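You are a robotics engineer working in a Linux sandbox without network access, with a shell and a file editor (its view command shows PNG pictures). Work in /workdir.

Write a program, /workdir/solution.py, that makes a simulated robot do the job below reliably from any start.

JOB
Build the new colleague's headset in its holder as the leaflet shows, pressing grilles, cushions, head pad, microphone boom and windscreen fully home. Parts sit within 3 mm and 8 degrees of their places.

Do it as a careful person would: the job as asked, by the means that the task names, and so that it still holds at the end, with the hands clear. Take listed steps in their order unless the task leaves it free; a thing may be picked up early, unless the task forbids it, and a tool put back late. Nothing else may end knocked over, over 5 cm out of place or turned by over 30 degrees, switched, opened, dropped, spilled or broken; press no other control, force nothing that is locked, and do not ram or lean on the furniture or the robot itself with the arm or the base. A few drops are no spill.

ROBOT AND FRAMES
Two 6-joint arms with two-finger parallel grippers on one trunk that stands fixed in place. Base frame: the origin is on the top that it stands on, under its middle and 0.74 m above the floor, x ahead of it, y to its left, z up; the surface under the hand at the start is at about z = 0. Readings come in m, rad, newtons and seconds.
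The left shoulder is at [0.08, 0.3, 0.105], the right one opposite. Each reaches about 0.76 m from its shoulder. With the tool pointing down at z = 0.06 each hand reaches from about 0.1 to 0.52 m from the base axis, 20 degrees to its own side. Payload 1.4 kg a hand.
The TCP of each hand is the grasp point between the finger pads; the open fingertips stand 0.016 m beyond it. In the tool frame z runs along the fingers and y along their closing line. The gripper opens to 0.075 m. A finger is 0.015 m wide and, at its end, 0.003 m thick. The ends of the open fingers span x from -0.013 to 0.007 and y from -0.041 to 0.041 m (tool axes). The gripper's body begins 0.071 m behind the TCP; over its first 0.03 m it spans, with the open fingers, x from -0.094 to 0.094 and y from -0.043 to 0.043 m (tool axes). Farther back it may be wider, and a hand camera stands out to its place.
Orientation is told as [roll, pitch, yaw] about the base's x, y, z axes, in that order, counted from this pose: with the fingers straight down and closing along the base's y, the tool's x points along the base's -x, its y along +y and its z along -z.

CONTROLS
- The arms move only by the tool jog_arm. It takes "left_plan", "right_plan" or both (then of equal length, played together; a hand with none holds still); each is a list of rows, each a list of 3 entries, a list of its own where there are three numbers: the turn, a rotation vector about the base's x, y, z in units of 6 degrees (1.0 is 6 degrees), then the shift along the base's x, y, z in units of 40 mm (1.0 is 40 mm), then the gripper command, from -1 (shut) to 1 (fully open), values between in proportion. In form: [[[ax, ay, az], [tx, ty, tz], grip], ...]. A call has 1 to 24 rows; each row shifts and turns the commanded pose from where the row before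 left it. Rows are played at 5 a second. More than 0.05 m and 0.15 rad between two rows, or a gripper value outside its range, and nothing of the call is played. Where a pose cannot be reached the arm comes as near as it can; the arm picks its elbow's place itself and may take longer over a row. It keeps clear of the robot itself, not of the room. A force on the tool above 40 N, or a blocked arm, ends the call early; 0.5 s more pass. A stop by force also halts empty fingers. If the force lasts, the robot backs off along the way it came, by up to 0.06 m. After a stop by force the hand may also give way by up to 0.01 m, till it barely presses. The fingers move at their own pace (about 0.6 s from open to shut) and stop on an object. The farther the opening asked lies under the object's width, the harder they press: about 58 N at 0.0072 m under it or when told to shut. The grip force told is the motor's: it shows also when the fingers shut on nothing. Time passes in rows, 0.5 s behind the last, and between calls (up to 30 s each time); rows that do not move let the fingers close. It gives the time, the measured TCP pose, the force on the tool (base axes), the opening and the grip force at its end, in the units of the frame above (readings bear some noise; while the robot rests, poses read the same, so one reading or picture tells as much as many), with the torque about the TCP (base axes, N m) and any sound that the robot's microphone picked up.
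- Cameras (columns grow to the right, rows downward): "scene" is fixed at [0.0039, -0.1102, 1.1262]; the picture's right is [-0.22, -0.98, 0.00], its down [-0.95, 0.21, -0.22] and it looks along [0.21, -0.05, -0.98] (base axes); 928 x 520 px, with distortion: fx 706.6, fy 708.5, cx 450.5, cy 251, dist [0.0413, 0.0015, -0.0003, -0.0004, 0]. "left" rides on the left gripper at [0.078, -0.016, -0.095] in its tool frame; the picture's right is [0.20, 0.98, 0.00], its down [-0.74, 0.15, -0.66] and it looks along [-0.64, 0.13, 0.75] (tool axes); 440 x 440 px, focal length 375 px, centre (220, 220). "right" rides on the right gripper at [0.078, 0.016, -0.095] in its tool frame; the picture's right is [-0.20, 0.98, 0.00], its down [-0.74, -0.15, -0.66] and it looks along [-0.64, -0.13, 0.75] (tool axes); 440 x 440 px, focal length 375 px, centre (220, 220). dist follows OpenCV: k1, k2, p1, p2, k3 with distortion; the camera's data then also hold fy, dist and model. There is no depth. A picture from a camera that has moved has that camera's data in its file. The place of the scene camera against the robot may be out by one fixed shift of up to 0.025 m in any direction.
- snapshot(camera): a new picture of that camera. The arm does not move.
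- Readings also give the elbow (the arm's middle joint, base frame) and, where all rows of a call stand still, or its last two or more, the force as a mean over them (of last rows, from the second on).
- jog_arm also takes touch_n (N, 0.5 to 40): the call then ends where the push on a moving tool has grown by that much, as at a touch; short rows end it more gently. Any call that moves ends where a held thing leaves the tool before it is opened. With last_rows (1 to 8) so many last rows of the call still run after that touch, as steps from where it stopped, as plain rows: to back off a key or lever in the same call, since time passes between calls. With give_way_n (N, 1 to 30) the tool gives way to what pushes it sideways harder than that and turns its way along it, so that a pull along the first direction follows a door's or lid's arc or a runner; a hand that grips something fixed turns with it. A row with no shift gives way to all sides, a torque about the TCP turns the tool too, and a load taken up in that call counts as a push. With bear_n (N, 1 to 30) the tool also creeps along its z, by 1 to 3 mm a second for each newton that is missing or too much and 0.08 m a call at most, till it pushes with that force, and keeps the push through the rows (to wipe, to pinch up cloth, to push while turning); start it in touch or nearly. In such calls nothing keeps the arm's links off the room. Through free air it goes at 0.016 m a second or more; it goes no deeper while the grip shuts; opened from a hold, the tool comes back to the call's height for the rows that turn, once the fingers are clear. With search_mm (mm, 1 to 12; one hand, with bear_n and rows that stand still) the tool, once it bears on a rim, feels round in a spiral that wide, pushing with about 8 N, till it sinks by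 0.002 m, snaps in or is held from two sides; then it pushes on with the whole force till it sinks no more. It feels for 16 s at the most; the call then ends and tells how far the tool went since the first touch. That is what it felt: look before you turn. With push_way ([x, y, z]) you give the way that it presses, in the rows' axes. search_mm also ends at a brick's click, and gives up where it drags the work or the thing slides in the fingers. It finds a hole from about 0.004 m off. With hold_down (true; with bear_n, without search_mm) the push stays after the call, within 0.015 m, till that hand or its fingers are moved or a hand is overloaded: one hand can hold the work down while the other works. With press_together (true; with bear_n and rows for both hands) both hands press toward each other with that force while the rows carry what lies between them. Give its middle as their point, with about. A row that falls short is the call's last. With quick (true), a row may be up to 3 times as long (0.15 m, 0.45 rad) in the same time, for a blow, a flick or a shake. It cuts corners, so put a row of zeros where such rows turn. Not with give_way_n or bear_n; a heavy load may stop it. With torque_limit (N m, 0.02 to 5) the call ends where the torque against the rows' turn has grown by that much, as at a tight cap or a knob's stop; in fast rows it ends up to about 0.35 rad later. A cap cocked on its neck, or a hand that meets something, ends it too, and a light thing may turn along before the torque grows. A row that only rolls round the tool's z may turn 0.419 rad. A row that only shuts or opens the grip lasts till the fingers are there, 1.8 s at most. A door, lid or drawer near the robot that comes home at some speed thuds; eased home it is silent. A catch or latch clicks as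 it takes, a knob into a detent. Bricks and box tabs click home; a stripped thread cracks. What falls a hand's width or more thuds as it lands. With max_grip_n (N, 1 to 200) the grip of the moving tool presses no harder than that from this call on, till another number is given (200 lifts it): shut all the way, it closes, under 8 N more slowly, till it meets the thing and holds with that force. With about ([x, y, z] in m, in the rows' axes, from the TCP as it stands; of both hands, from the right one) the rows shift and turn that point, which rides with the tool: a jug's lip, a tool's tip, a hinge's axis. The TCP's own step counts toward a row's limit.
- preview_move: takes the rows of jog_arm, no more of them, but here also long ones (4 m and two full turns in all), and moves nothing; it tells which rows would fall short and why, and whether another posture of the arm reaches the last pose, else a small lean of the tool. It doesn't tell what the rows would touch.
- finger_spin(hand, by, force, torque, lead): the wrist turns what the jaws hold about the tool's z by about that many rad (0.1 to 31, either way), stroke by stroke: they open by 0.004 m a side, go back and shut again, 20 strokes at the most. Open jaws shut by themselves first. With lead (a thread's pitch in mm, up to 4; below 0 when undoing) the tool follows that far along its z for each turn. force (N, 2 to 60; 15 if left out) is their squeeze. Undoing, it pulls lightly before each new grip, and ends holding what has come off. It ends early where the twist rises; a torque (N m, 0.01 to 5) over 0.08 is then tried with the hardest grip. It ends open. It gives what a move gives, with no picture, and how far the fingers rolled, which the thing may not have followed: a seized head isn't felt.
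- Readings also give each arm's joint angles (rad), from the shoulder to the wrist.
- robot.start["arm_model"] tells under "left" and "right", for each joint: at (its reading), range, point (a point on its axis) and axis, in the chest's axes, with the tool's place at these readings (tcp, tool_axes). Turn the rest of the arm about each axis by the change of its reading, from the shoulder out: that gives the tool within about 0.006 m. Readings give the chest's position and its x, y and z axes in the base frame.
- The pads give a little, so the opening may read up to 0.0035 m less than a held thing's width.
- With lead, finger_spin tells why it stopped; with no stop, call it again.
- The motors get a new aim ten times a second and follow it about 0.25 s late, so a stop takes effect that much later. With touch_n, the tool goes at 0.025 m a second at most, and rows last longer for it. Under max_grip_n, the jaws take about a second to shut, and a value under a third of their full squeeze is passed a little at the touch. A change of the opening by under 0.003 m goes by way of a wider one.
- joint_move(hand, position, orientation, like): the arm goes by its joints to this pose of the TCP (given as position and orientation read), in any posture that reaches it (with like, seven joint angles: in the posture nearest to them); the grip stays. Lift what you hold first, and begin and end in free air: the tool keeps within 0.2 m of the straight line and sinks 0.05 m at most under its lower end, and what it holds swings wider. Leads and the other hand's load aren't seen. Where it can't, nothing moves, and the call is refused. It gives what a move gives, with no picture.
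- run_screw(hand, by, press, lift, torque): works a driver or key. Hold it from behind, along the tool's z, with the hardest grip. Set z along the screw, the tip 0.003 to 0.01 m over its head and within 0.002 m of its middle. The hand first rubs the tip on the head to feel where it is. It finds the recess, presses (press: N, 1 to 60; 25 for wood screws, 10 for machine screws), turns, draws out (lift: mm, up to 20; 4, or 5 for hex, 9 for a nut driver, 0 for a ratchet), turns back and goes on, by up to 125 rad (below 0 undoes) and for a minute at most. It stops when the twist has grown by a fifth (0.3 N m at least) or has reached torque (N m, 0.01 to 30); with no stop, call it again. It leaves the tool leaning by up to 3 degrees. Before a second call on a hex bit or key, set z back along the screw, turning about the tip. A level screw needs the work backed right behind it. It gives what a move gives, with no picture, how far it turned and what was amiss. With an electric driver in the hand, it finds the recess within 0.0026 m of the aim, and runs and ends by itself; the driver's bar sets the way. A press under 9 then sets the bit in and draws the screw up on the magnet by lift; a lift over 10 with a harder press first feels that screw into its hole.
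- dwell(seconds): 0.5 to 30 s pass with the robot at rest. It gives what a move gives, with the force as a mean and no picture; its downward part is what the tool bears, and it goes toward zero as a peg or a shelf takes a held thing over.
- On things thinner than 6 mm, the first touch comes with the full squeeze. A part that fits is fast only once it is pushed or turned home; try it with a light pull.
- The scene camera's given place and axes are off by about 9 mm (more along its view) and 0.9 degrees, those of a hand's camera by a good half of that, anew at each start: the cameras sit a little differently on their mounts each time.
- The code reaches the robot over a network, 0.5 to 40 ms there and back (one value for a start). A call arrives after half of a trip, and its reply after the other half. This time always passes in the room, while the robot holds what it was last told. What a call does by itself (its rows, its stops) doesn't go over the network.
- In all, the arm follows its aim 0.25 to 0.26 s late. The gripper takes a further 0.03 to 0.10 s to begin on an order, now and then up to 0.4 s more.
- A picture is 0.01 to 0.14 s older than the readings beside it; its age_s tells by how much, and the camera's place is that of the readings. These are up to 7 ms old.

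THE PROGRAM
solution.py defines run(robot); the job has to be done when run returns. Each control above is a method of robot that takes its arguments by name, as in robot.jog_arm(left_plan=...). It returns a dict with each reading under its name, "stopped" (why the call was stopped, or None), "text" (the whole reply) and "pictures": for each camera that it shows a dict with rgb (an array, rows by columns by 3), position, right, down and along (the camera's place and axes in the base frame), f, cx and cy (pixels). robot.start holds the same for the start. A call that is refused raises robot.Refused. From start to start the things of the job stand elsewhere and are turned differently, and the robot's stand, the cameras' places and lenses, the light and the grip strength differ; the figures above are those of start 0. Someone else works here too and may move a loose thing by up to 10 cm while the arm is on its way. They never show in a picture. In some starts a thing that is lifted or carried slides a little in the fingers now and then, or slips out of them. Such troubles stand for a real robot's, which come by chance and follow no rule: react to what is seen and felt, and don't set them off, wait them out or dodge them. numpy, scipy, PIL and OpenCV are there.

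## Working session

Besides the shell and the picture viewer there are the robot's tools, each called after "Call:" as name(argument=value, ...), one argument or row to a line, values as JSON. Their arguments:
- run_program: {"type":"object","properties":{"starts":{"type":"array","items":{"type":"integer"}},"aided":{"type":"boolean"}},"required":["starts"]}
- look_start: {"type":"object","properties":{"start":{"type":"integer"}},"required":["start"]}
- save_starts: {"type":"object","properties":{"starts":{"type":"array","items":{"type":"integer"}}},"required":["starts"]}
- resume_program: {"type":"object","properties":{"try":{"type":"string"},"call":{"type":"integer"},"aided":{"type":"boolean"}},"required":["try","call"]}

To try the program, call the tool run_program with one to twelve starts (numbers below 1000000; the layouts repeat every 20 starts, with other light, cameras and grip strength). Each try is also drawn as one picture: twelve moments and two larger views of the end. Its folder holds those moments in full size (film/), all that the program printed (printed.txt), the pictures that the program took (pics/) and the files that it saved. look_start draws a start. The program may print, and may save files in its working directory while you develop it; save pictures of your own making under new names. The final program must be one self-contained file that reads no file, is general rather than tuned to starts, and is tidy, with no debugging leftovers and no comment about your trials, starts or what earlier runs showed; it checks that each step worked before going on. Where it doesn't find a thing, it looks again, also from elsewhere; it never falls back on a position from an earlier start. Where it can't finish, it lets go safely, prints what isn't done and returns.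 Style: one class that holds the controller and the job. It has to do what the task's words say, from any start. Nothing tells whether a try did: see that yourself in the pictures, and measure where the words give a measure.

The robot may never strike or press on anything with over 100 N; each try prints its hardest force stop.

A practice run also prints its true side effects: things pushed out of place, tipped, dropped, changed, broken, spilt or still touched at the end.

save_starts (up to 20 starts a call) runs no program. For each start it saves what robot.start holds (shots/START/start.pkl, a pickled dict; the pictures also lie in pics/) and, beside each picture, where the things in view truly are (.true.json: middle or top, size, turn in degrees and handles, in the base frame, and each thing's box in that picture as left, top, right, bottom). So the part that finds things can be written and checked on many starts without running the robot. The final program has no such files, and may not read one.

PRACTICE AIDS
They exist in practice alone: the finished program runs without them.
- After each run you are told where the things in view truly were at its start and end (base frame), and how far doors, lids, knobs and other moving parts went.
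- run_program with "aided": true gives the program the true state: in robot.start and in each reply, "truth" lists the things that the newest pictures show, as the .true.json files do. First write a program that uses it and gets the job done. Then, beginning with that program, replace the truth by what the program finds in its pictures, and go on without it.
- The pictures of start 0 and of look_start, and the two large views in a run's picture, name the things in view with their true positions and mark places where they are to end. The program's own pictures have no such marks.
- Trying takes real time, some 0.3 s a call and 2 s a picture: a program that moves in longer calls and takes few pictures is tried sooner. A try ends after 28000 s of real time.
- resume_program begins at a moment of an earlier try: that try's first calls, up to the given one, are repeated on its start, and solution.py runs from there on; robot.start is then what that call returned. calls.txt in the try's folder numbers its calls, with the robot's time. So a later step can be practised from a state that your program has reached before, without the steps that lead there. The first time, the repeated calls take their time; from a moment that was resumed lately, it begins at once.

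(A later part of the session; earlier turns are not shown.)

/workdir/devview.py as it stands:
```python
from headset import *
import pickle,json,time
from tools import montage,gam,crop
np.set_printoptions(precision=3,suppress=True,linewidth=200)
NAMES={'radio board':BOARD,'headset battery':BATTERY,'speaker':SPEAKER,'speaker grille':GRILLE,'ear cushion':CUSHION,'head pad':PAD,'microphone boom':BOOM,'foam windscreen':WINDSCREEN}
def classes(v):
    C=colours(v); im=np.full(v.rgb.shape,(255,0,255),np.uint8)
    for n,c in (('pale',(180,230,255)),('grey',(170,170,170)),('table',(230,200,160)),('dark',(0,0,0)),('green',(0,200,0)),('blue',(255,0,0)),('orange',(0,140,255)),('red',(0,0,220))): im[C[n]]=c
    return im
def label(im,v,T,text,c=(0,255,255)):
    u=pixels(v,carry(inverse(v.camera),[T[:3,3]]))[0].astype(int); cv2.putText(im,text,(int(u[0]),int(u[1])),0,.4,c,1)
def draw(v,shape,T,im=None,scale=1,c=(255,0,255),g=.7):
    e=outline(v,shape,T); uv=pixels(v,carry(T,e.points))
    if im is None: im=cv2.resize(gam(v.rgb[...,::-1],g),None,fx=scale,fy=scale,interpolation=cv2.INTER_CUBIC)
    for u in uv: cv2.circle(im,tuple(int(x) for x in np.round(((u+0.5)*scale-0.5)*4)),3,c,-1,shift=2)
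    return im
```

```bash
cd /workdir && cat src/4_control.py
```

```text
# ---------------------------------------------------------------- the controller and the job

OPEN = 0.075
FRICTION = np.array([5, 10, 9, 6, 6, 7]) * 1e-3  # rad by which each joint trails its aim
STIFFNESS = np.array([80, 80, 80, 10, 10, 10])  # N m per rad
JOINT_SETS = np.arange(1, 64)[:, None] >> np.arange(6) & 1
PARKED = np.array([-1.0, -0.45, 1.9, 1.25, np.pi / 2, 0])

# The estimate holds for each arm its joints' offsets, their sag per metre of lever, their wander from posture to
# posture, their backlash since the last move and a nudge of its camera; then nudges of the holder and the part at hand.
OFFSET, SAG, WANDER, BACKLASH, MOUNT = np.arange(30).reshape(5, 6)
HOLDER, PART = 60 + np.arange(12).reshape(2, 6)
ARM_DOUBT = np.r_[[25] * 6, [0, 20, 20, 50, 50, 50], [2.5] * 6, [2.5, 1, 1, 1.3, 1.5, 1.5], [5] * 3, [10] * 3] * 1e-3

AROUND = np.r_[[(0, 0, 0)], ring(3.5, count=6)] * MM

CELL = 0.004
TABLE_GRID = (260, 420)
TABLE = box(*[(np.arange(count) - first) * CELL for count, first in zip(TABLE_GRID, (40, 210))], (0,))


class HeadsetBuilder:
    """Finds the holder and the parts, calibrates the arms by what their cameras see, and builds the headset."""

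    def __init__(self, robot):
        self.robot, self.reading = robot, robot.start
        self.arms = [self.new_arm("left", -1, 0), self.new_arm("right", 1, 30)]
        self.x = np.zeros(72)
        self.P = np.diag(np.r_[ARM_DOUBT, ARM_DOUBT, np.zeros(12)] ** 2)
        self.holder_anchor = self.part_anchor = self.leaflet = self.builder = None
        self.loose, self.mounted, self.snapped = [], [], False
        self.bare, self.searched = np.zeros(len(TABLE), bool), np.zeros(len(TABLE), bool)
        self.random = np.random.default_rng(0)

    def new_arm(self, name, side, first):
        eye = Rotation.from_matrix([[-0.2018 * side, -0.7395, -0.6422], [0.9794, -0.1524 * side, -0.1323 * side],
                                    [0, -0.6557, 0.755]]).as_matrix()
        arm = Record(name=name, side=side, first=first, eye=pose((0.078, 0.016 * side, -0.095), eye), grip=OPEN,
                     model=arm_model(self.reading["arm_model"][name], self.reading["chest position"]),
                     held=None, calibrated=False, lag=0.7 * FRICTION)
        arm.aim, arm.parked = self.joints(arm), arm_balls(arm.model, side, PARKED)
        return arm

    # ------------------------------------------------------------ where things are

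    def joints(self, arm):
        return np.array(self.reading[arm.name + "_joint angles"])[JOINTS]

    def width(self, arm):
        return self.reading[arm.name + "_gripper_width"]

    def bend(self, arm, q, x):
        """By how much the joints truly stand beyond their readings."""
        own = x[..., arm.first:]
        lever = forward(arm.model, q).jacobian[..., 2, :]
        return own[..., OFFSET] + own[..., WANDER] + own[..., BACKLASH] + own[..., SAG] * lever

    def tool(self, arm, x=None):
        q = self.joints(arm)
        read = pose(self.reading[arm.name + "_position"],
                    Rotation.from_euler("xyz", self.reading[arm.name + "_orientation"]).as_matrix()) @ DOWN
        bent = q + self.bend(arm, q, self.x if x is None else x)
        return nudge(read, step_between(forward(arm.model, q).tool, forward(arm.model, bent).tool))

    def eye(self, arm, x):
        return nudge(arm.eye, x[..., arm.first + MOUNT])

    def camera(self, arm, x):
        return self.tool(arm, x) @ self.eye(arm, x)

    def holder(self, x=None):
        return nudge(self.holder_anchor, (self.x if x is None else x)[..., HOLDER])

    def part(self, x=None):
        """The pose of the part at hand: in the tool's frame while it is held, else in the base frame."""
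        return nudge(self.part_anchor, (self.x if x is None else x)[..., PART])

    def solve(self, arm, T):
        """The joint readings that truly put the tool at T, and their room to the limits."""
        q, room = backward(arm.model, T, self.x[arm.first + OFFSET])
        return q + self.x[arm.first + OFFSET] - self.bend(arm, q, self.x), room

    def forget(self, states, doubt):
        self.x[states], self.P[states], self.P[:, states] = 0, 0, 0
        self.P[np.ix_(states, states)] = doubt

    def loosen(self, states, doubt):
        self.P[np.ix_(states, states)] += doubt

    def expect(self, pose_of, blur):
        """A pose that follows from the estimate, how it changes with it, and its covariance with blur added."""
        poses = pose_of(self.x + 1e-5 * np.eye(len(self.x) + 1, len(self.x), -1))
        slope = step_between(poses[0], poses[1:]).T / 1e-5
        return Record(pose=poses[0], slope=slope, doubt=slope @ self.P @ slope.T + blur)

    def learn(self, view, shape, seen_as, least, starts=None, first_width=4.0):
        """Fits a shape that should stand at seen_as(x) in the camera's frame, and corrects the estimate by it."""
        blur = edge_doubt(view, shape, seen_as(self.x))
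        expected = self.expect(seen_as, blur)
        found = best_fit(view, shape, expected.pose, expected.doubt, [expected.pose] if starts is None else starts, first_width)
        if found.support < least:
            return False
        before = self.x.copy()
        for _ in range(2):
            gain = self.P @ expected.slope.T @ np.linalg.inv(expected.doubt)
            self.x = before + gain @ (step_between(expected.pose, found.pose) + expected.slope @ (self.x - before))
            doubt, expected = expected.doubt, self.expect(seen_as, blur)
        self.P -= gain @ (doubt - np.linalg.inv(np.linalg.inv(doubt) + found.information)) @ gain.T
        return True

    # ------------------------------------------------------------ keeping clear

    def solids(self, without=None, frame=True):
        """What the arms must not meet. Without frame, the headset's frame is left out."""
        found = [solid(pose(), (0.11, 0.11, 0.16), 0.055), solid(pose((-0.04, 0, 0.3)), (0.14, 0.07, 0.5))]
        found += [solid(pose((*arm.model.point[0, :2], 0)), (0.08, 0.205, 0.006)) for arm in self.arms]
        found += [part_solid(p.kind, p.pose) for p in self.loose if p is not without and p.sure]
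        if self.holder_anchor is not None:
            H = self.holder()
            found.append(solid(H @ pose((0.0668, 0, 0)), (0.205, 0.2, 0.06)))
            found += [solid(H @ pose((0.066, y, 0)), (0.03, 0.05, 0.016)) for y in (-0.1, 0.1)]
            found += [part_solid(s.kind, H @ s.seat) for s in self.mounted]
            if frame:
                found += [solid(H @ pose((0.063, 0, 0.041)), (0.185, 0.166, 0.022), 0.03),
                          solid(H @ pose((-0.036, CUP * MM, 0.037)), (0.022, 0.015, 0.014))]
            if self.leaflet is not None:
                found.append(solid(H @ self.leaflet @ LEAFLET_FACE @ pose((0.08, 0, 0.14)), (0.17, 0.44, 0.34)))
        return found

    def clearance(self, arm, q, opening, solids, floor, load=None):
        """For rows of joint readings, with the other arm parked: the least room (m) around the arm, its fingers
        and their load, and the height of the fingers and the load over the floor."""
        state = forward(arm.model, q + self.bend(arm, q, self.x))
        fingers, body = hand_balls(arm.side, opening)
        fingers = fingers if load is None else np.r_[fingers, load]
        hand = np.r_[fingers, body]
        centres, (links, link_radii) = carry(state.tool, hand[:, :3]), link_balls(state.points)
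        own = np.linalg.norm(centres[:, :, None] - links[:, None, :6], axis=-1) - hand[:, 3:] - link_radii[:6]
        centres, radii = np.concatenate([centres, links[:, 5:]], 1), np.r_[hand[:, 3], link_radii[5:]]
        heights = centres[..., 2] - radii
        radii[len(fingers):] += 0.008
        others, other_radii = self.arms[arm is self.arms[0]].parked
        apart = np.linalg.norm(centres[:, len(fingers):, None] - others, axis=-1) - radii[len(fingers):, None] - other_radii
        room = np.min([(gaps(solids, centres) - radii).min(1), own.min((1, 2)), apart.min((1, 2)) - 0.01,
                       heights[:, len(fingers):].min(1) - 0.015], 0)
        return room, heights[:, :len(fingers)].min(1) - floor

    def load(self, arm):
        if arm.held is not None:
            balls = part_balls(arm.held)
            return np.c_[carry(self.part(), balls[:, :3]), balls[:, 3]]

    def rate(self, arm, T, opening, solids, floor=0.001, load=None):
        """The cost of tool poses: low where joints and hand have room, infinite where they can't be taken."""
        q, play = self.solve(arm, T.reshape(-1, 4, 4))
        cost, ok = np.full(len(q), np.inf), play > 0.04
        if ok.any():
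            room, height = self.clearance(arm, q[ok], opening, solids, floor, load)
            crowded = np.clip(1 - room / 0.012, 0, 1) ** 2 + 0.5 * np.clip(1 - play[ok] / 0.2, 0, 1) ** 2
            cost[ok] = np.where((room > 0) & (height > 0), crowded, np.inf)
        return cost.reshape(T.shape[:-2])

    def effort(self, arm, T):
        return np.linalg.norm((self.solve(arm, T)[0] - self.joints(arm)) * (1, 1, 1, 0.6, 0.6, 0.4), axis=-1)

    def route(self, arm, goal):
        """Joint postures that lead to a goal with room all the way, or None."""
        ends = np.array([self.joints(arm), goal])
        tools = forward(arm.model, ends).tool
        lifted, play = backward(arm.model, np.vstack([shifted(tools, z * UP) for z in (0.02, 0.045, 0.08, 0.13)]))
        share = self.random.uniform(-0.1, 1.1, (30, 1))
        vias = np.tile(PARKED, (30, 1)) + self.random.normal(0, 0.25, (30, 6))
        vias[:, [0, 5]] = (ends[0] * (1 - share) + ends[1] * share)[:, [0, 5]]
        nodes = np.vstack([ends, lifted[play > 0.02], np.clip(vias, *(arm.model.limits + (0.05, -0.05)).T)])
        lengths = np.linalg.norm((nodes[:, None] - nodes) * (1, 1, 1, 0.6, 0.6, 0.4), axis=-1) + 0.02
        solids, load, opening = self.solids(), self.load(arm), max(self.width(arm), arm.grip)

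        def margin(q):
            return np.minimum(*self.clearance(arm, q, opening, solids, 0.02, load))

        def blocked(a, b):
            q = np.linspace(nodes[a], nodes[b], 2 + int(lengths[a, b] / 0.03))
            allowed = at_ends - 0.002 + 0.2 * distance(forward(arm.model, q).tool[:, None], tools)
            return (margin(q) < np.minimum(allowed.min(1), 0.012)).any()

        at_ends = margin(ends)
        while True:
            total, toward = dijkstra(lengths, indices=1, return_predecessors=True)
            if not np.isfinite(total[0]):
                return None
            path = [0]
            while path[-1] != 1:
                path.append(toward[path[-1]])
            cut = [(a, b) for a, b in zip(path, path[1:]) if blocked(a, b)]
            if not cut:
                return nodes[path]
            for a, b in cut:
                lengths[a, b] = lengths[b, a] = np.inf

    # ------------------------------------------------------------ moving

    def play(self, arm, aims, touching=False, **options):
        """Leads the aims of an arm's joints through these values, a row each. False if it was stopped."""
        path = forward(arm.model, np.vstack([arm.aim, aims])).tool
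        rows, before, whole = [], self.joints(arm), True
        for s in step_between(path[:-1], path[1:]):
            count = 1 + int(max(np.linalg.norm(s[:3]) / 0.045, np.linalg.norm(s[3:]) / 0.14))
            rows += [[list(s[3:] / count / (6 * DEG)), list(s[:3] / count / 0.04), 2 * arm.grip / OPEN - 1]] * count
        while rows and whole:
            self.reading = self.robot.jog_arm(**{arm.name + "_plan": rows[:24]}, **options)
            whole = not self.reading["stopped"] and not any("out of reach" in key for key in self.reading)
            self.snapped |= "snap" in self.reading.get("heard", "")
            rows = rows[24:]
        q = self.joints(arm)
        arm.aim = np.array(aims[-1]) if whole else q
        if not touching and (abs(arm.aim - q) < 4 * FRICTION).all():
            arm.aim = q + np.clip(arm.aim - q, -1.5 * FRICTION, 1.5 * FRICTION)
        kept, wander = np.exp(-np.linalg.norm(q - before) / 1.5), arm.first + WANDER
        self.x[wander] *= kept
        self.P[wander] *= kept
        self.P[:, wander] *= kept
        self.P[wander, wander] += (1 - kept ** 2) * ARM_DOUBT[WANDER] ** 2
        self.forget(arm.first + BACKLASH, np.diag(ARM_DOUBT[BACKLASH] ** 2))
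        return whole

    def follow(self, arm, postures, speed=1.0):
        """Moves smoothly through joint postures."""
        q = np.vstack([np.linspace(a, b, 30) for a, b in zip(postures, postures[1:])])
        tools = forward(arm.model, q).tool
        steps = step_between(tools[:-1], tools[1:])
        rows = np.r_[0, np.cumsum(np.max([np.linalg.norm(steps[:, :3], axis=1) / 0.028, np.linalg.norm(steps[:, 3:], axis=1) / 0.09,
                                          abs(np.diff(q, axis=0)).max(1) / 0.1], 0))] / speed
        t = np.linspace(0, 1, 3 + int(rows[-1]))[1:]
        aims = np.stack([np.interp(rows[-1] * t * t * (3 - 2 * t), rows, angles) for angles in q.T], -1)
        aims += FRICTION * np.clip((postures[-1] - postures[-2]) / 0.01, -1, 1)
        return self.play(arm, np.r_[aims, aims[-1:]])

    def travel(self, arm, T):
        """Takes the tool to T by a clear way, with the other arm out of the way. False if there is none."""
        self.park(self.arms[arm is self.arms[0]])
        goal, play = self.solve(arm, T)
        postures = self.route(arm, goal) if play > 0 else None
        return postures is not None and self.follow(arm, postures, 1.0 if arm.held is None else 0.7)

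    def park(self, arm):
        if abs(self.joints(arm) - PARKED).max() > 0.1:
            postures = self.route(arm, PARKED)
            if postures is None or not self.follow(arm, postures):
                raise RuntimeError(f"the {arm.name} arm finds no clear way back")

    def missing(self, arm, T):
        """The joint steps that bring the tool from where it is to T."""
        return self.solve(arm, T)[0] - self.solve(arm, self.tool(arm))[0]

    def steer(self, arm, T, pace=0.012):
        """A short, straight move to T, pace metres a row, that makes up for the joints' friction."""
        q, need = self.joints(arm), self.missing(arm, T)
        way = np.sign(need) * (abs(need) > 0.002)
        end = np.where(way == 0, arm.aim, way * np.maximum(way * (q + need) + FRICTION, way * (arm.aim + 0.7 * need)))
        count = 1 + int(max(distance(self.tool(arm), T) / pace, abs(need).max() / 0.07))
        return self.play(arm, end - np.r_[np.linspace(1, 0, count + 1)[1:], 0][:, None] * need * abs(way))

    def trim(self, arm, T, point, way, across, along):
        """Moves those joints that best bring a point of the tool to where it is at T. A joint that sticks can't
        make small steps, so it backs away and comes anew. True if the point lies within the tolerances already."""
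        q, now = self.joints(arm), self.tool(arm)
        J = forward(arm.model, q).jacobian
        J[:3] += np.cross(J[3:], now[:3, :3] @ point, axis=0)
        scale = np.diag([1 / across] * 3 + [1 / 0.025] * 3)
        scale[:3, :3] += np.outer(way, way) * (1 / along - 1 / across)
        error = scale @ step_between(now @ pose(point), T @ pose(point))
        if np.linalg.norm(error) < 1:
            return True
        A = scale @ J * JOINT_SETS[:, None]
        steps = np.linalg.solve(A.mT @ A + 400 * np.eye(6), A.mT @ error[:, None])
        best = (((error[:, None] - A @ steps) ** 2).sum((1, 2)) + ((0.002 * A) ** 2).sum((1, 2))).argmin()
        moved, side = JOINT_SETS[best], np.where(way @ J[:3] < -0.03, -1, 1)
        end = np.where(moved, q + steps[best, :, 0] + side * arm.lag, arm.aim)
        back = end - moved * side * (2 * FRICTION + 0.008)
        if self.play(arm, [back, back, back, end, end], touching=True):
            arm.lag += 0.4 * moved * np.clip(side * (end - self.joints(arm)) - arm.lag, -0.008, 0.008)
        return False

    def set_grip(self, arm, opening, **options):
        arm.grip = float(np.clip(opening, 0, OPEN))
        self.play(arm, [arm.aim] * 3, touching=True, **options)

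    def press(self, arm, T, point, force):
        """Moves toward T and lets a point of the tool push with this force against what holds it back."""
        q, need, lever = self.joints(arm), self.missing(arm, T), self.tool(arm)[:3, :3] @ point
        need = need + forward(arm.model, q).jacobian.T @ np.r_[force, np.cross(lever, force)] / STIFFNESS
        end = np.where(abs(need) > 0.003, q + need + np.sign(need) * FRICTION, arm.aim)
        rows = 3 + int(abs(end - arm.aim).max() / 0.02)
        return self.play(arm, np.r_[np.linspace(arm.aim, end, rows)[1:], [end]], touching=True)

    def relax(self, arm):
        """Takes the push off the tool."""
        self.play(arm, np.linspace(arm.aim, self.joints(arm), 4)[1:], touching=True)
```

```bash
cd /workdir && cat src/5_seeing.py
```

```text
    # ------------------------------------------------------------ seeing

    def look(self, arm):
        """A picture from a hand, with its own fingers blanked out."""
        view = view_of(self.robot.snapshot(camera=arm.name)["pictures"][arm.name])
        self.blank_fingers(arm, view)
        return view

    def blank_fingers(self, arm, view):
        view.camera = self.camera(arm, self.x)
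        view.hidden = grown(paint(view, finger_shape(self.width(arm)), inverse(self.eye(arm, self.x))), 3)

    def look_at(self, arm, point, span, yaws=None):
        """Points a hand's camera at a point from about this far, as steeply as it can. None if it can't."""
        yaws = np.radians(ANY_TURN[::2]) if yaws is None else yaws
        R = (spun(2, yaws)[:, None] @ spun(1, np.radians([20, 0, -20, -40, -60])) @ DOWN).reshape(-1, 1, 4, 4)
        spans, ray = span * np.array([0.8, 1, 1.3, 1.7, 2.2]), np.array([0, -0.17, 0.985])
        T = pose(point) @ R @ pose(-carry(arm.eye, np.outer(spans, ray)))
        slant = 1 + (T @ arm.eye)[..., 2, :3] @ ray
        cost = (self.rate(arm, T, OPEN, self.solids(), 0.04, self.load(arm)) + 3 * slant + 2 * abs(np.log(spans / span))
                + 0.1 * self.effort(arm, T))
        for best in np.argsort(cost, None)[:4]:
            if np.isfinite(cost.flat[best]) and self.travel(arm, T.reshape(-1, 4, 4)[best]):
                return self.look(arm)

    def blank_known(self, view, arm=None):
        """The view with the robot, the holder and the leaflet blanked out too."""
        back, H = inverse(view.camera), self.holder()
        shape = PLATE_SHAPE + self.assembly() + ([] if self.leaflet is None else placed(LEAFLET_SHAPE, self.leaflet))
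        known = paint(view, shape + [piece(lathe([(50, 0), (50, 60)]) + carry(inverse(H), [(0, 0, 0)]) / MM, None, 1)], back @ H)
        for other in self.arms:
            q = self.joints(other)
            centres, radii = arm_balls(other.model, other.side, q + self.bend(other, q, self.x))
            for centre, radius in list(zip(carry(back, centres), radii))[:7 if other is arm else None]:
                if centre[2] > 0.06:
                    u, v = np.clip(pixels(view, centre), -3000, 3000)
                    cv2.circle(known, (int(u), int(v)), int(0.8 * radius * view.f[0] / centre[2]), 1, -1)
        return Record(**{**vars(view), "hidden": view.hidden | (known > 0)})

    def assembly(self):
        """The shape of the headset as far as it is built."""
        shape = frame_shape()
        for side in (-1, 1):
            inside = [s for s in self.mounted if np.allclose(s.seat[:2, 3], (0, side * CUP * MM))]
            shape += cup_shape(side, len(inside) + bool(inside))
            shape += placed(inside[-1].kind.shape, inside[-1].seat, 8) if inside else []
        for s in self.mounted:
            shape += placed(s.kind.shape, s.seat, 8) if s.seat[0, 3] else []
        return shape

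    def spot_holder(self, view, cells, yaws):
        """The holder's pose in the camera's frame if a picture shows it, else None."""
        for T, _ in spot(view, HOLDER_MARKS, cells, yaws, 0.05)[:5]:
            width = 0.012 * view.f[0] / distance(view.camera, T)
            found = free_fit(view, PLATE_SHAPE + self.assembly(), T, spread((0.02, 0.02, 0.015), (0.04, 0.04, 0.1)), width)
            if found.support > 0.4 and found.count > 100:
                return found.pose

    def see_holder(self, arm, view):
        """Corrects the estimate by the headset in a hand's picture, looking farther around where it doesn't fit."""
        def seen_as(x):
            return inverse(self.camera(arm, x)) @ self.holder(x)

        shape = self.assembly()
        seen = self.learn(view, shape, seen_as, 0.5)
        if not seen:
            self.loosen(HOLDER, spread((0.001, 0.001, 0), (0, 0, 0.008)))
            seen = self.learn(view, shape, seen_as, 0.35, shifted(seen_as(self.x), AROUND), 5)
        if not seen and arm.held is None:
            around = carry(self.holder(), box(np.arange(0.01, 0.17, 0.005), np.arange(-0.08, 0.08, 0.005), (0,)))
            start = self.spot_holder(view, around, heading(self.holder()) + np.radians(np.arange(-16, 17, 4)))
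            seen = start is not None and self.learn(view, shape, seen_as, 0.35, [start])
        view.camera = self.camera(arm, self.x)
        return seen

    def see_fingers(self, arm, view):
        """Finds where the camera sits on the hand by the fingers' outlines, and blanks them out anew."""
        ends = Record(**{**vars(view), "hidden": np.indices(view.hidden.shape)[0] >= 340})
        tips = inverse(self.eye(arm, self.x)) @ pose(box(*[(-0.006, 0, 0.006)] * 3))
        seen = self.learn(ends, finger_shape(self.width(arm)), lambda x: inverse(self.eye(arm, x)), 0.45, tips, 8)
        self.blank_fingers(arm, view)
        return seen

    def calibrate(self, arm):
        """Learns an arm's errors from its fingers and from the holder, seen from several sides."""
        arm.calibrated = True
        radial = np.arctan2(*(self.holder()[:2, 3] - arm.model.point[0, :2])[::-1])
        seen = np.zeros(2, int)
        for x, span, roll, arm.grip in ((0.05, 0.27, 0, OPEN), (0.03, 0.2, -70, 0.02), (0.03, 0.2, 70, 0.045), (0.01, 0.15, 0, OPEN)):
            view = self.look_at(arm, carry(self.holder(), [(x, 0, 0.04)])[0], span, radial + np.radians([-20, 0, 20]) + roll * DEG)
            if view is not None:
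                seen += self.see_fingers(arm, view), (found := self.see_holder(arm, view))
                if found:
                    self.survey(view, arm)
        return (seen >= (1, 2)).all()

    def see_leaflet(self, view):
        """Finds the leaflet behind the holder, in the holder's frame."""
        H = self.holder()
        yaws = heading(H) + np.radians(np.arange(-15, 16, 3))
        cells = carry(H, box(np.arange(0.17, 0.33, 0.008), np.arange(-0.3, 0.3, 0.01), (0,)))
        places = np.c_[np.repeat(cells, len(yaws), 0), np.tile(yaws, len(cells))]
        fits = [free_fit(view, LEAFLET_SHAPE, T, spread((0.03, 0.03, 0.002), (0.01, 0.02, 0.1)), 10)
                for T, _ in peaks(places, match(view, LEAFLET_MARKS, places, 0.02, 0.85), 0.035)[:8]]
        best = max(fits, key=lambda f: f.support, default=None)
        if best is not None and best.support > 0.3:
            self.leaflet = inverse(H) @ laid_flat(view, best.pose, 0)

    def survey(self, view, arm=None):
        """Notes the loose parts and the bare table that a picture shows. What a hand's camera shows is
        checked by its outline; what the scene camera shows stays a hint."""
        colours(view)
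        view = self.blank_known(view, arm)
        table = shows(view, "table", TABLE)
        seen = ~np.isnan(table) & (np.linalg.norm(TABLE - view.camera[:3, 3], axis=1) < (0.55 if arm else 1.8))
        self.bare |= seen & (table == 1)
        self.searched |= seen & bool(arm)
        found = []
        for kind in self.wanted():
            for T, score in spot_parts(view, kind, TABLE[seen], 0.15 if arm else 0.4)[:4]:
                if arm is None:
                    found.append(Record(kind=kind, pose=T, score=score, sure=False))
                elif (fitted := fit_part(view, kind, T)).score * fitted.shown > 0.2:
                    found.append(Record(kind=kind, pose=laid_flat(view, fitted.pose, kind.rest), score=fitted.score,
                                        sure=fitted.score > 0.35 and fitted.shown > 0.6))
        self.loose = [p for p in self.loose if not (shows(view, "table", carry(p.pose, ring(8, 2) * MM)) == 1).all()]
        kept = []
        for p in sorted(sorted(found, key=lambda p: -p.score) + self.loose, key=lambda p: not p.sure):
            if not any(distance(p.pose, o.pose) < 0.022 and (o.sure or o.kind is p.kind) for o in kept):
                kept.append(p)
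        self.loose = kept

    def wanted(self):
        return [kind for kind in KINDS if any(s.kind is kind for s in STEPS[len(self.mounted):])]

    def get_bearings(self):
        """Draws the arms back, finds the holder and the leaflet, and calibrates the arm that is to build."""
        for arm in self.arms:
            q = self.joints(arm)
            self.follow(arm, [q, q + 0.4 * np.eye(6)[0] * PARKED, PARKED])
        scene = view_of(self.robot.snapshot(camera="scene")["pictures"]["scene"])
        seen = self.spot_holder(scene, box(np.arange(0.1, 0.65, 0.006), np.arange(-0.5, 0.5, 0.006), (0,)),
                                np.radians(np.arange(-90, 91, 5)))
        if seen is None:
            raise RuntimeError("the holder wasn't found")
        self.holder_anchor = laid_flat(scene, seen, 0)
        self.forget(HOLDER, spread((0.025, 0.025, 0.0002), (0.0005, 0.0005, 0.04)))
        self.see_leaflet(scene)
        self.builder = min(self.arms, key=lambda arm: np.linalg.norm(arm.model.point[0] - self.holder()[:3, 3]))
        if not self.calibrate(self.builder):
            raise RuntimeError("the hand's camera doesn't find the holder")
        scene.camera = self.holder() @ inverse(seen)
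        self.survey(scene)
```

```bash
cd /workdir && cat src/6_handling.py src/7_building.py src/9_run.py
```

```text
    # ------------------------------------------------------------ finding parts

    def glance(self, point, span):
        """Surveys the table around a point with the nearer hand that can."""
        for arm in sorted(self.arms, key=lambda arm: np.linalg.norm(arm.model.point[0] - point)):
            self.prepare(arm)
            arm.grip = OPEN
            view = self.look_at(arm, point, span)
            if view is not None:
                return self.survey(view, arm)

    def prepare(self, arm):
        if not arm.calibrated and not self.calibrate(arm):
            raise RuntimeError(f"the {arm.name} hand's camera doesn't find the holder")

    def find(self, kind):
        """The loose parts of a kind. Follows the hints first, then searches the table."""
        for _ in range(60):
            known = sorted((p for p in self.loose if p.kind is kind), key=lambda p: -p.score)
            if any(p.sure for p in known):
                return [p for p in known if p.sure]
            if known:
                self.glance(known[0].pose[:3, 3], 0.2)
                self.loose = [p for p in self.loose if p.sure or p.kind is not kind or distance(p.pose, known[0].pose) > 0.03]
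            else:
                self.search()
        raise RuntimeError(f"no {kind.name} was found")

    def search(self):
        """Looks at the largest stretch of table that no hand has seen yet."""
        reach = np.min([np.linalg.norm(TABLE - arm.model.point[0], axis=1) for arm in self.arms], 0)
        unseen = ~self.searched & (reach < 0.78) & (TABLE[:, 0] > -0.05) & (gaps(self.solids(), TABLE) > 0.01)
        share = cv2.blur((unseen * np.where(self.bare, 0.3, 1)).reshape(TABLE_GRID), (41, 41)).ravel() * unseen
        point = TABLE[share.argmax()]
        self.searched |= np.linalg.norm(TABLE - point, axis=1) < 0.05
        self.glance(point, 0.27)

    # ------------------------------------------------------------ planning

    def reach(self, arm, kind, T, opening, solids, back=0.04 * UP, grips=None):
        """By grip and spin: the cost of having the fingers at a part that stands at T, and a step back from it."""
        tools = T @ kind.spins @ (kind.grips if grips is None else grips)[:, None]
        lean = 1 + tools[..., 2, 2]
        return (self.rate(arm, tools, opening, solids) + self.rate(arm, shifted(tools, back), opening, solids)
                + 4 * lean + 0.05 * self.effort(arm, tools))

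    def reach_seat(self, arm, step, grips=None):
        H = self.holder()
        back = -H[:3, :3] @ step.way * (step.stroke + 0.015)
        return (self.reach(arm, step.kind, H @ step.seat, step.kind.ajar, self.solids(frame=False), back, grips)
                + 2 * np.linalg.norm(arm.model.point[0] - (H @ step.seat)[:3, 3]))

    def plan(self, part, onward):
        """The cheapest way to take a part, as cost, arm and grip. onward: by arm and grip, the cost of what follows."""
        kind, solids = part.kind, self.solids(part)
        cost = np.array([self.reach(arm, kind, part.pose, kind.wide, solids).min(1) for arm in self.arms]) + onward
        arm, grip = np.unravel_index(cost.argmin(), cost.shape)
        return Record(cost=cost.min(), arm=self.arms[arm], grip=kind.grips[grip], part=part)

    def free_places(self, part, arm):
        """Poses on the bare table for a part, the handiest for this arm first."""
        kind = part.kind
        size = int((kind.size[0] / 2 + 0.02) / CELL) * 2 + 1
        bare = cv2.blur(self.bare.reshape(TABLE_GRID).astype(float), (size, size))[::6, ::6].ravel()
        cells = TABLE.reshape(*TABLE_GRID, 3)[::6, ::6].reshape(-1, 3)
        room = gaps(self.solids(part), cells) - kind.size[0] / 2
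        own, other = (np.linalg.norm(cells - a.model.point[0] * (1, 1, 0), axis=1) for a in (arm, self.arms[arm is self.arms[0]]))
        cost = abs(own - 0.3) + abs(np.minimum(other, 0.5) - 0.3) + 3 * np.maximum(0.06 - room, 0) + 0.5 * (1 - bare)
        order = [i for i in cost.argsort() if bare[i] > 0.8 and room[i] > 0.02][:12]
        return flat(*cells[order, :2].T[..., None], np.radians([0] if kind.round else ANY_TURN[::3]), kind.rest).reshape(-1, 4, 4)

    def plan_ferry(self, part, onward):
        """The cheapest way to set a part down where it can be taken for its seat."""
        kind, solids = part.kind, self.solids(part)
        take = np.array([self.reach(arm, kind, part.pose, kind.wide, solids).min(1) for arm in self.arms])
        plans = []
        for T in self.free_places(part, self.arms[onward.min(1).argmin()]):
            there = np.array([self.reach(arm, kind, T, kind.wide, solids).min(1) for arm in self.arms])
            cost = take + there + (there + onward).min()
            arm, grip = np.unravel_index(cost.argmin(), cost.shape)
            plans.append(Record(cost=cost.min(), arm=self.arms[arm], grip=kind.grips[grip], part=part, place=T))
        return min(plans, key=lambda plan: plan.cost, default=None)

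    # ------------------------------------------------------------ taking parts

    def see_part(self, arm, kind):
        """Corrects the estimate by the part that lies before the fingers."""
        return self.learn(self.look(arm), kind.shape, lambda x: inverse(self.camera(arm, x)) @ self.part(x), 0.4)

    def see_held(self, arm, view):
        """Corrects the estimate by the part in the fingers, and blanks it out of the view."""
        def seen_as(x):
            return inverse(self.eye(arm, x)) @ self.part(x)

        self.loosen(PART, spread((0.0002, 0.00005, 0.0002), (0.003, 0.01, 0.005)))
        seen = self.learn(view, arm.held.shape, seen_as, 0.4)
        if not seen:
            self.loosen(PART, spread((0.003, 0.0003, 0.003), (0.03, 0.12, 0.03)))
            seen = self.learn(view, arm.held.shape, seen_as, 0.3, shifted(seen_as(self.x), AROUND), 8)
        view.hidden = view.hidden | grown(paint(view, arm.held.shape, seen_as(self.x)), 3)
        return seen

    def holds(self, arm):
        return arm.held is not None and -0.007 < self.width(arm) - arm.held.width < 0.003

    def pick(self, arm, part, grip):
        """Takes a loose part from the table with this grip. False if it isn't where it was seen, or wasn't caught."""
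        kind = part.kind
        self.prepare(arm)
        spin = kind.spins[self.reach(arm, kind, part.pose, kind.wide, self.solids(part), grips=grip[None]).argmin()]
        arm.grip = kind.wide
        if not self.travel(arm, shifted(part.pose @ spin @ grip, (kind.size[2] + 0.03) * UP)):
            return False
        part.sure = False
        self.survey(self.look(arm), arm)
        near = [p for p in self.loose if p.kind is kind and p.sure and distance(p.pose, part.pose) < 0.015]
        if not near:
            return False
        turns = np.linalg.norm(step_between(near[0].pose @ kind.spins @ grip, self.tool(arm))[:, 3:], axis=1)
        if turns.min() > 0.25:
            return False
        grip, self.part_anchor = kind.spins[turns.argmin()] @ grip, near[0].pose
        self.forget(PART, spread((0.005, 0.005, 0.0002), (0.002, 0.002, 0.1)))
        for height in (kind.size[2] + 0.01, 0.003):
            self.steer(arm, shifted(self.part() @ grip, height * UP))
            if not self.see_part(arm, kind):
                self.steer(arm, shifted(self.tool(arm), 0.04 * UP))
                return False
        self.steer(arm, self.part() @ grip)
        for _ in range(3):
            if self.trim(arm, self.part() @ grip, PADS, -UP, 0.002, 0.0012):
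                break
        slip = step_between(inverse(grip), inverse(self.tool(arm)) @ self.part())
        self.set_grip(arm, 0, max_grip_n=30)
        arm.held = kind
        if not self.holds(arm):
            self.let_go(arm, kind.wide, 0.04 * UP)
            return False
        self.loose = [p for p in self.loose if p is not near[0]]
        self.part_anchor = nudge(inverse(grip), slip * (1, 0, 1, kind.round, 1, kind.round))
        self.forget(PART, spread((0.001, 0.0005, 0.0007), (0.015, 0.03, 0.03)))
        self.steer(arm, shifted(self.tool(arm), 0.04 * UP))
        return self.holds(arm) and self.see_held(arm, self.look(arm))

    def let_go(self, arm, opening, back):
        """Opens the fingers and draws them back."""
        self.set_grip(arm, opening)
        arm.held = None
        self.steer(arm, shifted(self.tool(arm), back))

    def put_down(self, arm, T):
        """Sets the held part down on the table at T."""
        kind, grip = arm.held, inverse(self.part())
        T = T @ kind.spins[self.reach(arm, kind, T, kind.wide, self.solids(), grips=grip[None]).argmin()]
        if self.travel(arm, shifted(T @ grip, 0.035 * UP)) and self.holds(arm):
            self.see_held(arm, self.look(arm))
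            self.steer(arm, shifted(T @ inverse(self.part()), 0.004 * UP))
            self.press(arm, T @ inverse(self.part()), self.part()[:3, 3], -2 * UP)
            self.relax(arm)
            self.loose.append(Record(kind=kind, pose=flat(*(self.tool(arm) @ self.part())[:2, 3], heading(T), kind.rest),
                                     score=1.0, sure=True))
            self.let_go(arm, kind.wide, 0.045 * UP)

    def fetch(self, step):
        """The arm that now holds the part for a step. A part that lies badly is first set down in a handier place."""
        onward = np.array([self.reach_seat(arm, step).min(1) for arm in self.arms])
        for _ in range(12):
            parts = self.find(step.kind)
            plan = min((self.plan(part, onward) for part in parts), key=lambda plan: plan.cost)
            if plan.cost > onward.min() + 1:
                ferry = self.plan_ferry(plan.part, onward)
                if ferry is not None and ferry.cost + 0.3 < plan.cost:
                    if self.pick(ferry.arm, ferry.part, ferry.grip):
                        self.put_down(ferry.arm, ferry.place)
                    continue
            if np.isfinite(plan.cost) and self.pick(plan.arm, plan.part, plan.grip):
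                return plan.arm
        raise RuntimeError(f"the {step.kind.name} couldn't be taken")

    # ------------------------------------------------------------ building

    def see_work(self, arm):
        """Looks at the held part and at the headset in one picture."""
        view = self.look(arm)
        return self.holds(arm) and self.see_held(arm, view) and self.see_holder(arm, view)

    def aim_at(self, step, seat, back):
        """The tool's pose with the held part this far before its seat."""
        return self.holder() @ shifted(seat, -step.way * back) @ inverse(self.part())

    def short_of(self, arm, step):
        """How far the held part still has to go."""
        return (step.seat - inverse(self.holder()) @ self.tool(arm) @ self.part())[:3, 3] @ step.way

    def line_up(self, arm, step, seat):
        """Brings the held part's nose just before its seat's mouth."""
        way = self.holder()[:3, :3] @ step.way
        self.steer(arm, self.aim_at(step, seat, step.stroke + 0.003))
        for tolerance in (0.0007, 0.0008, 0.0009, 0.001, 0.0012, 0.0014):
            if not self.see_work(arm):
                return False
            if self.trim(arm, self.aim_at(step, seat, step.stroke + 0.002), carry(self.part(), [step.kind.nose])[0], way, tolerance, 0.002):
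                break
        return True

    def push_home(self, arm, step, seat):
        """Pushes the held part in, harder each time it sticks, till it snaps or, if it only rests there, is down."""
        way, force, self.snapped = self.holder()[:3, :3] @ step.way, 0, False
        while self.holds(arm):
            short = self.short_of(arm, step)
            if force > (step.force if short < step.stroke - 0.002 else step.force / 2):
                break
            self.press(arm, self.aim_at(step, seat, max(short - 0.008, -0.002)), carry(self.part(), [step.kind.nose])[0], way * force)
            if self.snapped:
                return True
            self.loosen(HOLDER, spread((0.0003, 0.0003, 0), (0, 0, 0.003)))
            self.see_work(arm)
            if not step.snaps and self.short_of(arm, step) < 0.0013:
                return True
            force += 3 * (short - self.short_of(arm, step) < 0.003)
        return False

    def mount(self, arm, step):
        """Puts the held part into its seat and lets go. False if it didn't get there."""
        kind = step.kind
        cost = self.reach_seat(arm, step, inverse(self.part())[None])[0]
        seat = step.seat @ kind.spins[cost.argmin()]
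        if not (np.isfinite(cost.min()) and self.travel(arm, self.aim_at(step, seat, step.stroke + 0.018))):
            return False
        for _ in range(5):
            home = self.see_work(arm) and self.line_up(arm, step, seat) and self.push_home(arm, step, seat)
            self.relax(arm)
            if home:
                self.let_go(arm, kind.ajar, 0.035 * UP)
                self.loosen(HOLDER, spread((0.0005, 0.0005, 0), (0, 0, 0.005)))
                return True
            if not self.holds(arm):
                break
            self.steer(arm, self.aim_at(step, seat, step.stroke + 0.012), 0.005)
        return False

    def build(self):
        self.get_bearings()
        for step in STEPS:
            arm = self.fetch(step)
            if not self.mount(arm, step):
                raise RuntimeError("not mounted")
            self.mounted.append(step)
            self.see_holder(arm, self.look(arm))
        for arm in self.arms:
            self.park(arm)


def run(robot):
    HeadsetBuilder(robot).build()
```

```bash
cd /workdir && cat devrun.py shim.py rep.py replay.py pics.py; ls runs | tail -20
```

```text
"""Dev shim: records every call for offline replay, logs fits."""
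import sys,pickle,shutil,os,time,traceback; sys.path.insert(0,'/workdir')
import numpy as np
np.set_printoptions(precision=3,suppress=True,linewidth=200)
class Recorder:
    def __init__(s,robot):
        s.r=robot; s.start=robot.start; s.Refused=robot.Refused; s.calls=[]; shutil.copy('/workdir/headset.py','headset_used.py')
    def __getattr__(s,name):
        def call(**kw):
            r=getattr(s.r,name)(**kw)
            s.calls.append((name,kw,{k:({c:{a:b for a,b in p.items() if a!='rgb'} for c,p in v.items()} if k=='pictures' else v) for k,v in r.items() if k!='text' or r.get('stopped')}))
            return r
        return call
    def save(s): pickle.dump((s.start,s.calls),open('calls.pkl','wb'))
def piclist(folder,calls):
    import glob
    f=sorted((p for p in glob.glob(folder+'/pics/*.png') if not os.path.basename(p).startswith('000')),key=lambda p:int(os.path.basename(p).split('_')[0]))
    k=[i+1 for i,c in enumerate(calls) if c[0]=='snapshot']
    return dict(zip(k,f[-len(k):] if len(f)>len(k) else f))
class Replay:
    Refused=type('Refused',(Exception,),{})
    def __init__(s,folder):
        s.folder=folder; s.start,s.all=pickle.load(open(folder+'/calls.pkl','rb')); s.calls=[]; s.pics=piclist(folder,s.all)
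    def __getattr__(s,name):
        import cv2
        def call(**kw):
            if len(s.calls)>=len(s.all): raise SystemExit
            n,k,r=s.all[len(s.calls)]; s.calls.append((n,k,r))
            if n!=name: print('DIVERGED at',len(s.calls),n,name); raise SystemExit
            r=dict(r); r['pictures']={c:{**p,'rgb':cv2.imread(s.pics[len(s.calls)])[...,::-1].copy()} for c,p in r.get('pictures',{}).items()}
            return r
        return call
def traced(H,robot,out):
    """Subclass of the builder that writes what it does to out."""
    B=H.HeadsetBuilder; last={}
    def log(*a): print(f'[{len(robot.calls)}]',*a,file=out,flush=True)
    if not hasattr(H,'_bf'): H._bf=H.best_fit
    def bf(*a): last['f']=H._bf(*a); last['a']=a; return last['f']
    H.best_fit=bf
    class T(B):
        def learn(s,view,shape,seen_as,least,*a,**k):
            ok=B.learn(s,view,shape,seen_as,least,*a,**k); f=last['f']; d=H.step_between(last['a'][2],f.pose)*1000
            log('  learn',sys._getframe(1).f_code.co_name,'ok' if ok else 'NO','sup %.2f n %d surp %.0f'%(f.support,f.count,f.surprise),d.round(1))
            if hasattr(T,'hook'): T.hook(s,view,shape,f,ok,sys._getframe(1).f_code.co_name)
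            return ok
        def play(s,arm,aims,*a,**k):
            ok=B.play(s,arm,aims,*a,**k)
            if not ok: log('  PLAY CUT',s.reading['stopped'],[(k,v) for k,v in s.reading.items() if 'reach' in k])
            return ok
        def press(s,arm,T,point,force):
            r=B.press(s,arm,T,point,force); log('  press %.0f'%np.linalg.norm(force),'F',np.round(s.reading[arm.name+'_ft_force'],1),s.reading.get('heard','')); return r
        def see_work(s,arm):
            r=B.see_work(s,arm); st=H.STEPS[len(s.mounted)]
            if arm.held is not None:
                e=H.step_between(st.seat@st.kind.spins,H.inverse(s.holder())@s.tool(arm)@s.part()); e=e[np.linalg.norm(e[:,3:],axis=1).argmin()]
                log('  work',r,(e*1000).round(1),'w %.1f'%(s.width(arm)*1000))
            return r
        def mount(s,arm,step):
            if 'calls.pkl' not in os.listdir('.') and os.path.basename(os.getcwd())!='tmp': dump(s,'s%d_%d'%(len(s.mounted),len(robot.calls)),False)
            return T._mount(s,arm,step)
    def wrap(name):
        f=getattr(B,name)
        def g(s,*a,**k):
            d=' '.join(getattr(getattr(v,'kind',v),'name','') for v in a); log('>',name,d); r=f(s,*a,**k)
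            if isinstance(r,(bool,np.bool_,float,str)) or r is None: log('<',name,r)
            return r
        setattr(T,'_mount' if name=='mount' else name,g)
    for n in TRACE:
        if hasattr(B,n): wrap(n)
    T.log=staticmethod(log)
    return T
TRACE='calibrate glance search fetch pick drag put_down mount line_up push_home check recover rummage flip'.split()
def go(robot,job,**more):
    import headset as H
    R=Recorder(robot); T=traced(H,R,open('trace.txt','w')); t=time.process_time()
    try: job(T(R))
    except RuntimeError as e: print('ERR',e)
    finally: R.save(); print('cpu %.0f'%(time.process_time()-t))

def dump(b,name,say=True):
    """Saves the builder's state for resume_program (call number = len(calls)+base)."""
    import headset as H
    class P(pickle.Pickler):
        def persistent_id(s,o):
            for i,k in enumerate(H.KINDS):
                if o is k: return ('k',i)
            for i,k in enumerate(H.STEPS):
                if o is k: return ('s',i)
    P(open(name+'.state','wb')).dump({k:v for k,v in vars(b).items() if k!='robot'}); b.log('STATE',name)
    if say: print('state',name,'at call',len(b.robot.calls))
def restore(b,path):
    import headset as H
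    class U(pickle.Unpickler):
        def persistent_load(s,p): return (H.KINDS if p[0]=='k' else H.STEPS)[p[1]]
    vars(b).update(U(open(path,'rb')).load())
def truth(b,name,near=None):
    """True place of the named thing in the newest pictures of an aided run."""
    for n,k,r in b.robot.calls[::-1]:
        if n=='snapshot' and 'truth' in r:
            t=[t for t in r['truth'] if t['name']==name]
            return t
import sys; sys.path.insert(0,'/workdir')
from devrun import *
def job(b):
    b.build()
def run(robot): go(robot,job)
"""b=state(RUN): the builder after an offline replay of a try."""
import io,importlib.util
from devrun import *
import headset as H
from devview import *
def state(folder,stop=None):
    R=Replay(folder); R.all=R.all[:stop]; out=io.StringIO(); b=traced(H,R,out)(R); b.out=out
    spec=importlib.util.spec_from_file_location('sol',folder+'/solution.py'); m=importlib.util.module_from_spec(spec); spec.loader.exec_module(m)
    os.chdir('/tmp'); R.pics={k:'/workdir/'+v for k,v in R.pics.items()}; so=sys.stdout; sys.stdout=io.StringIO()
    try: m.job(b)
    except (SystemExit,RuntimeError): pass
    finally: sys.stdout=so; os.chdir('/workdir')
    return b
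def loose(b): print('; '.join('%s %.3f %.3f %.2f%s'%(p.kind.name.split()[-1],*p.pose[:2,3],p.score,'!' if p.sure else '') for p in b.loose))
def lastview(b):
    R=b.robot; k=max(i for i in R.pics if i<=len(R.calls)); c,p=next(iter(R.calls[k-1][2]['pictures'].items()))
    v=view_of({**p,'rgb':cv2.imread(R.pics[k])[...,::-1]})
    if c!='scene': b.blank_fingers(b.arms[c=='right'],v)
    return v
"""python3 replay.py RUN first last [zoom]: replays a try offline with the current headset.py and draws the fits made between these calls."""
import sys,io,os,importlib.util
if os.path.exists("v/a.png"): os.remove("v/a.png")
from devrun import *
import headset as H
from devview import draw,montage,crop,gam
import cv2
folder=sys.argv[1]; a,z=int(sys.argv[2]),int(sys.argv[3]); only=sys.argv[4].split(',') if len(sys.argv)>4 else None
R=Replay(folder); out=io.StringIO(); T=traced(H,R,out); ims=[]
def hook(s,view,shape,f,ok,name):
    if a<=len(R.calls)<=z and (only is None or name in only):
        e=H.outline(view,shape,f.pose); uv=H.pixels(view,H.carry(f.pose,e.points)) if len(e.points) else np.array([[0,0],[440,440]])
        r=int(min(220,max(45,np.ptp(uv,axis=0).max()/2+15))); k=330/(2*r)
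        im=draw(view,shape,f.pose,scale=k); c=np.clip((uv.min(0)+uv.max(0))/2,r,440-r)*k
        im=crop(im,c,165)[::-1,::-1].copy(); cv2.putText(im,'%d %s %.2f'%(len(R.calls),name,f.support),(2,12),0,.45,(0,255,0) if ok else (0,0,255),1); ims.append(im)
T.hook=staticmethod(hook)
spec=importlib.util.spec_from_file_location('sol',folder+'/solution.py'); m=importlib.util.module_from_spec(spec); spec.loader.exec_module(m)
os.chdir('/tmp'); R.pics={k:'/workdir/'+v for k,v in R.pics.items()}
so=sys.stdout; sys.stdout=io.StringIO()
try: m.job(T(R))
except SystemExit: pass
finally: sys.stdout=so
os.chdir('/workdir')
print(''.join(l for l in out.getvalue().splitlines(True) if l[0]=='[' and a<=int(l[1:l.index(']')])<=z))
if os.path.exists('v/a.png'): os.remove('v/a.png')
if ims: montage(ims[:12],min(4,len(ims)),'v/a.png')
"""python3 pics.py RUN half call call...: the hand pictures at or after these calls, turned upright, cropped round the fingertips."""
import pickle,sys,os
from devrun import piclist
from tools import *
f=sys.argv[1]; h=int(sys.argv[2]); st,c=pickle.load(open(f+'/calls.pkl','rb')); P=piclist(f,c); ks=sorted(P); ims=[]
for k in sys.argv[3:]:
    k=min([j for j in ks if j>=int(k)] or [ks[-1]]); im=gam(cv2.imread(P[k]))
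    if 'scene' not in P[k]: im=im[::-1,::-1]; y=min(245,440-h); im=im[y-h:y+h,220-h:220+h]
    im=cv2.resize(im,(330,330),interpolation=cv2.INTER_CUBIC); cv2.putText(im,str(k),(3,14),0,.5,(0,255,0),1); ims.append(im)
if os.path.exists('v/a.png'): os.remove('v/a.png')
montage(ims,min(4,len(ims)),'v/a.png')
010_start0
010_start1
011_start0
012_start0
013_start0
013_start14
014_start0
015_start0
016_start0
017_start0
018_start0
019_start0
020_start0
021_start0
022_start0
023_start0
024_start0
025_start0
025_start1
025_start2
```

```bash
cd /workdir && tail -40 runs/025_start0/trace.txt; echo ------; tail -40 runs/025_start1/trace.txt
```

```text
[537]   learn see_held ok sup 0.44 n 68 surp 0 [-0.   0.   0.  -2.   0.4  0.2]
[537]   learn see_holder ok sup 0.90 n 173 surp 2 [ 0.4 -0.8 -0.9  1.1 -2.8  2.5]
[537]   work True [-6.9  0.1 -0.8  1.1 29.2  4.7] w 10.1
[538]   press 6 F [-9.8 -1.5 -1.4] 
[539]   learn see_held ok sup 0.45 n 68 surp 0 [ 0.   0.1  0.  -1.6  0.4  0. ]
[539]   learn see_holder ok sup 0.91 n 167 surp 4 [ 0.2 -1.  -1.3  1.4 -3.8  2.7]
[539]   work True [-5.9 -0.3 -0.7 -2.1 32.8 10.6] w 10.1
[540]   press 9 F [-9.2 -0.5 -3.2] snap
[540] < push_home True
[543] < mount True
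[544]   learn see_holder ok sup 0.63 n 276 surp 1 [ 0.4  0.3  0.5 -0.6  1.8 -0.8]
[544] > fetch windscreen
[544] > pick right windscreen 
[549]   learn see_part ok sup 0.57 n 98 surp 0 [-0.   0.6 -0.4 -0.2 -0.6  1.6]
[551]   learn see_part ok sup 0.46 n 111 surp 1 [ 0.5 -0.8 -0.3  1.3  4.4 -4.9]
[558]   learn see_held ok sup 0.56 n 78 surp 1 [-0.1 -0.6 -0.  23.5 -8.8  2.1]
[558] < pick True
[558] STATE s10_558
[558] > mount right windscreen
[562]   learn see_held ok sup 0.65 n 78 surp 0 [-0.  -0.1  0.   8.5 -3.1  0.6]
[562]   learn see_holder NO sup 0.15 n 117 surp 0 [ 0.3 -0.1 -0.   0.1  0.3  0.6]
[562]   learn see_holder NO sup 0.29 n 117 surp 0 [-1.1  0.2 -0.1  0.5 -2.7 -1.4]
[562]   work False [-34.9  -2.3   1.2 -26.1   3.    1.9] w 20.7
[565]   learn see_held ok sup 0.65 n 77 surp 0 [-0.  -0.  -0.   4.9 -2.1  0.7]
[565]   learn see_holder NO sup 0.32 n 117 surp 1 [-0.8  0.7  0.8 -1.  -1.2 -1.6]
[565]   learn see_holder NO sup 0.33 n 117 surp 0 [-0.7  0.8  0.9 -0.4 -1.9 -0.9]
[565]   work False [-31.7   0.2   6.2  -4.1   2.8  -1.9] w 20.7
[568]   learn see_held ok sup 0.67 n 78 surp 0 [-0.  -0.  -0.2  3.2 -1.9  0.9]
[568]   learn see_holder NO sup 0.15 n 124 surp 0 [ 0.3 -0.  -0.  -0.   0.3  0.5]
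[568]   learn see_holder NO sup 0.31 n 124 surp 0 [-0.9  0.  -0.2  1.5 -3.8  0.2]
[568]   work False [-30.2  -0.8   2.5 -18.7   6.4  -3. ] w 20.7
[571]   learn see_held ok sup 0.67 n 79 surp 0 [-0.  -0.  -0.2  2.7 -1.6  0.9]
[571]   learn see_holder NO sup 0.15 n 121 surp 0 [ 0.3 -0.2 -0.3  0.6 -0.5  0.9]
[571]   learn see_holder NO sup 0.31 n 121 surp 0 [-1.  -0.  -0.2  1.6 -3.8  0.2]
[571]   work False [-29.1  -0.9   4.8  -6.4   6.6  -0.3] w 20.7
[574]   learn see_held ok sup 0.69 n 79 surp 0 [-0.  -0.  -0.2  2.3 -1.1  0.5]
[574]   learn see_holder NO sup 0.16 n 121 surp 0 [ 0.5 -0.3 -0.4  1.3 -1.4  2.1]
[574]   learn see_holder NO sup 0.34 n 125 surp 1 [-0.8  1.2  1.4  0.1 -2.4 -1. ]
[574]   work False [-28.9  -0.2   4.7  -5.4   3.5   2.8] w 20.7
[576] < mount False
------
[87] > glance  
[89] < glance None
[89] < search None
[89] > search 
[89] > glance  
[91] < glance None
[91] < search None
[91] > search 
[91] > glance  
[95] < glance None
[95] < search None
[95] > search 
[95] > glance  
[98] < glance None
[98] < search None
[98] > search 
[98] > glance  
[102] < glance None
[102] < search None
[102] > search 
[102] > glance  
[104] < glance None
[104] < search None
[104] > search 
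[104] > glance  
[108] < glance None
[108] < search None
[108] > search 
[108] > glance  
[110] < glance None
[110] < search None
[110] > pick right battery 
[115]   learn see_part ok sup 0.59 n 62 surp 0 [-0.1  0.3  0.5 -0.2 -1.7  1.4]
[117]   learn see_part ok sup 0.55 n 70 surp 1 [ 0.7  0.1  0.2 -0.3 -0.5 -0.5]
[121]   learn see_held ok sup 0.44 n 28 surp 1 [-0.4 -0.8 -0.5 -4.4  5.6 -4.8]
[121] < pick True
[121] STATE s1_121
[121] > mount right battery
[122]   PLAY CUT stopped in row 9 (right hand): the held thing left the tool; the commanded pose is now the measured one []
[122] < mount False
```

```bash
cd /workdir && python3 replay.py runs/025_start0 536 575 see_holder | tail -3
```

```text
Traceback (most recent call last):
  File "/workdir/replay.py", line 20, in <module>
    try: m.job(T(R))
         ~~~~~^^^^^^
  File "/workdir/runs/025_start0/solution.py", line 4, in job
    b.build()
    ~~~~~~~^^
  File "/workdir/headset.py", line 1290, in build
    raise RuntimeError("not mounted")
RuntimeError: not mounted
```

```bash
cd /workdir && sed -i 's/^except SystemExit: pass/except (SystemExit,RuntimeError): pass/' replay.py && time python3 replay.py runs/025_start0 536 575 see_holder | tail -3; ls v/a.png
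```

```text
[574]   learn see_holder NO sup 0.34 n 125 surp 1 [-0.8  1.2  1.4  0.1 -2.4 -1. ]
[574]   work False [-28.9  -0.2   4.7  -5.4   3.5   2.8] w 20.7

v/a.png
real	0m38.989s
user	0m40.619s
sys	0m0.447s
```

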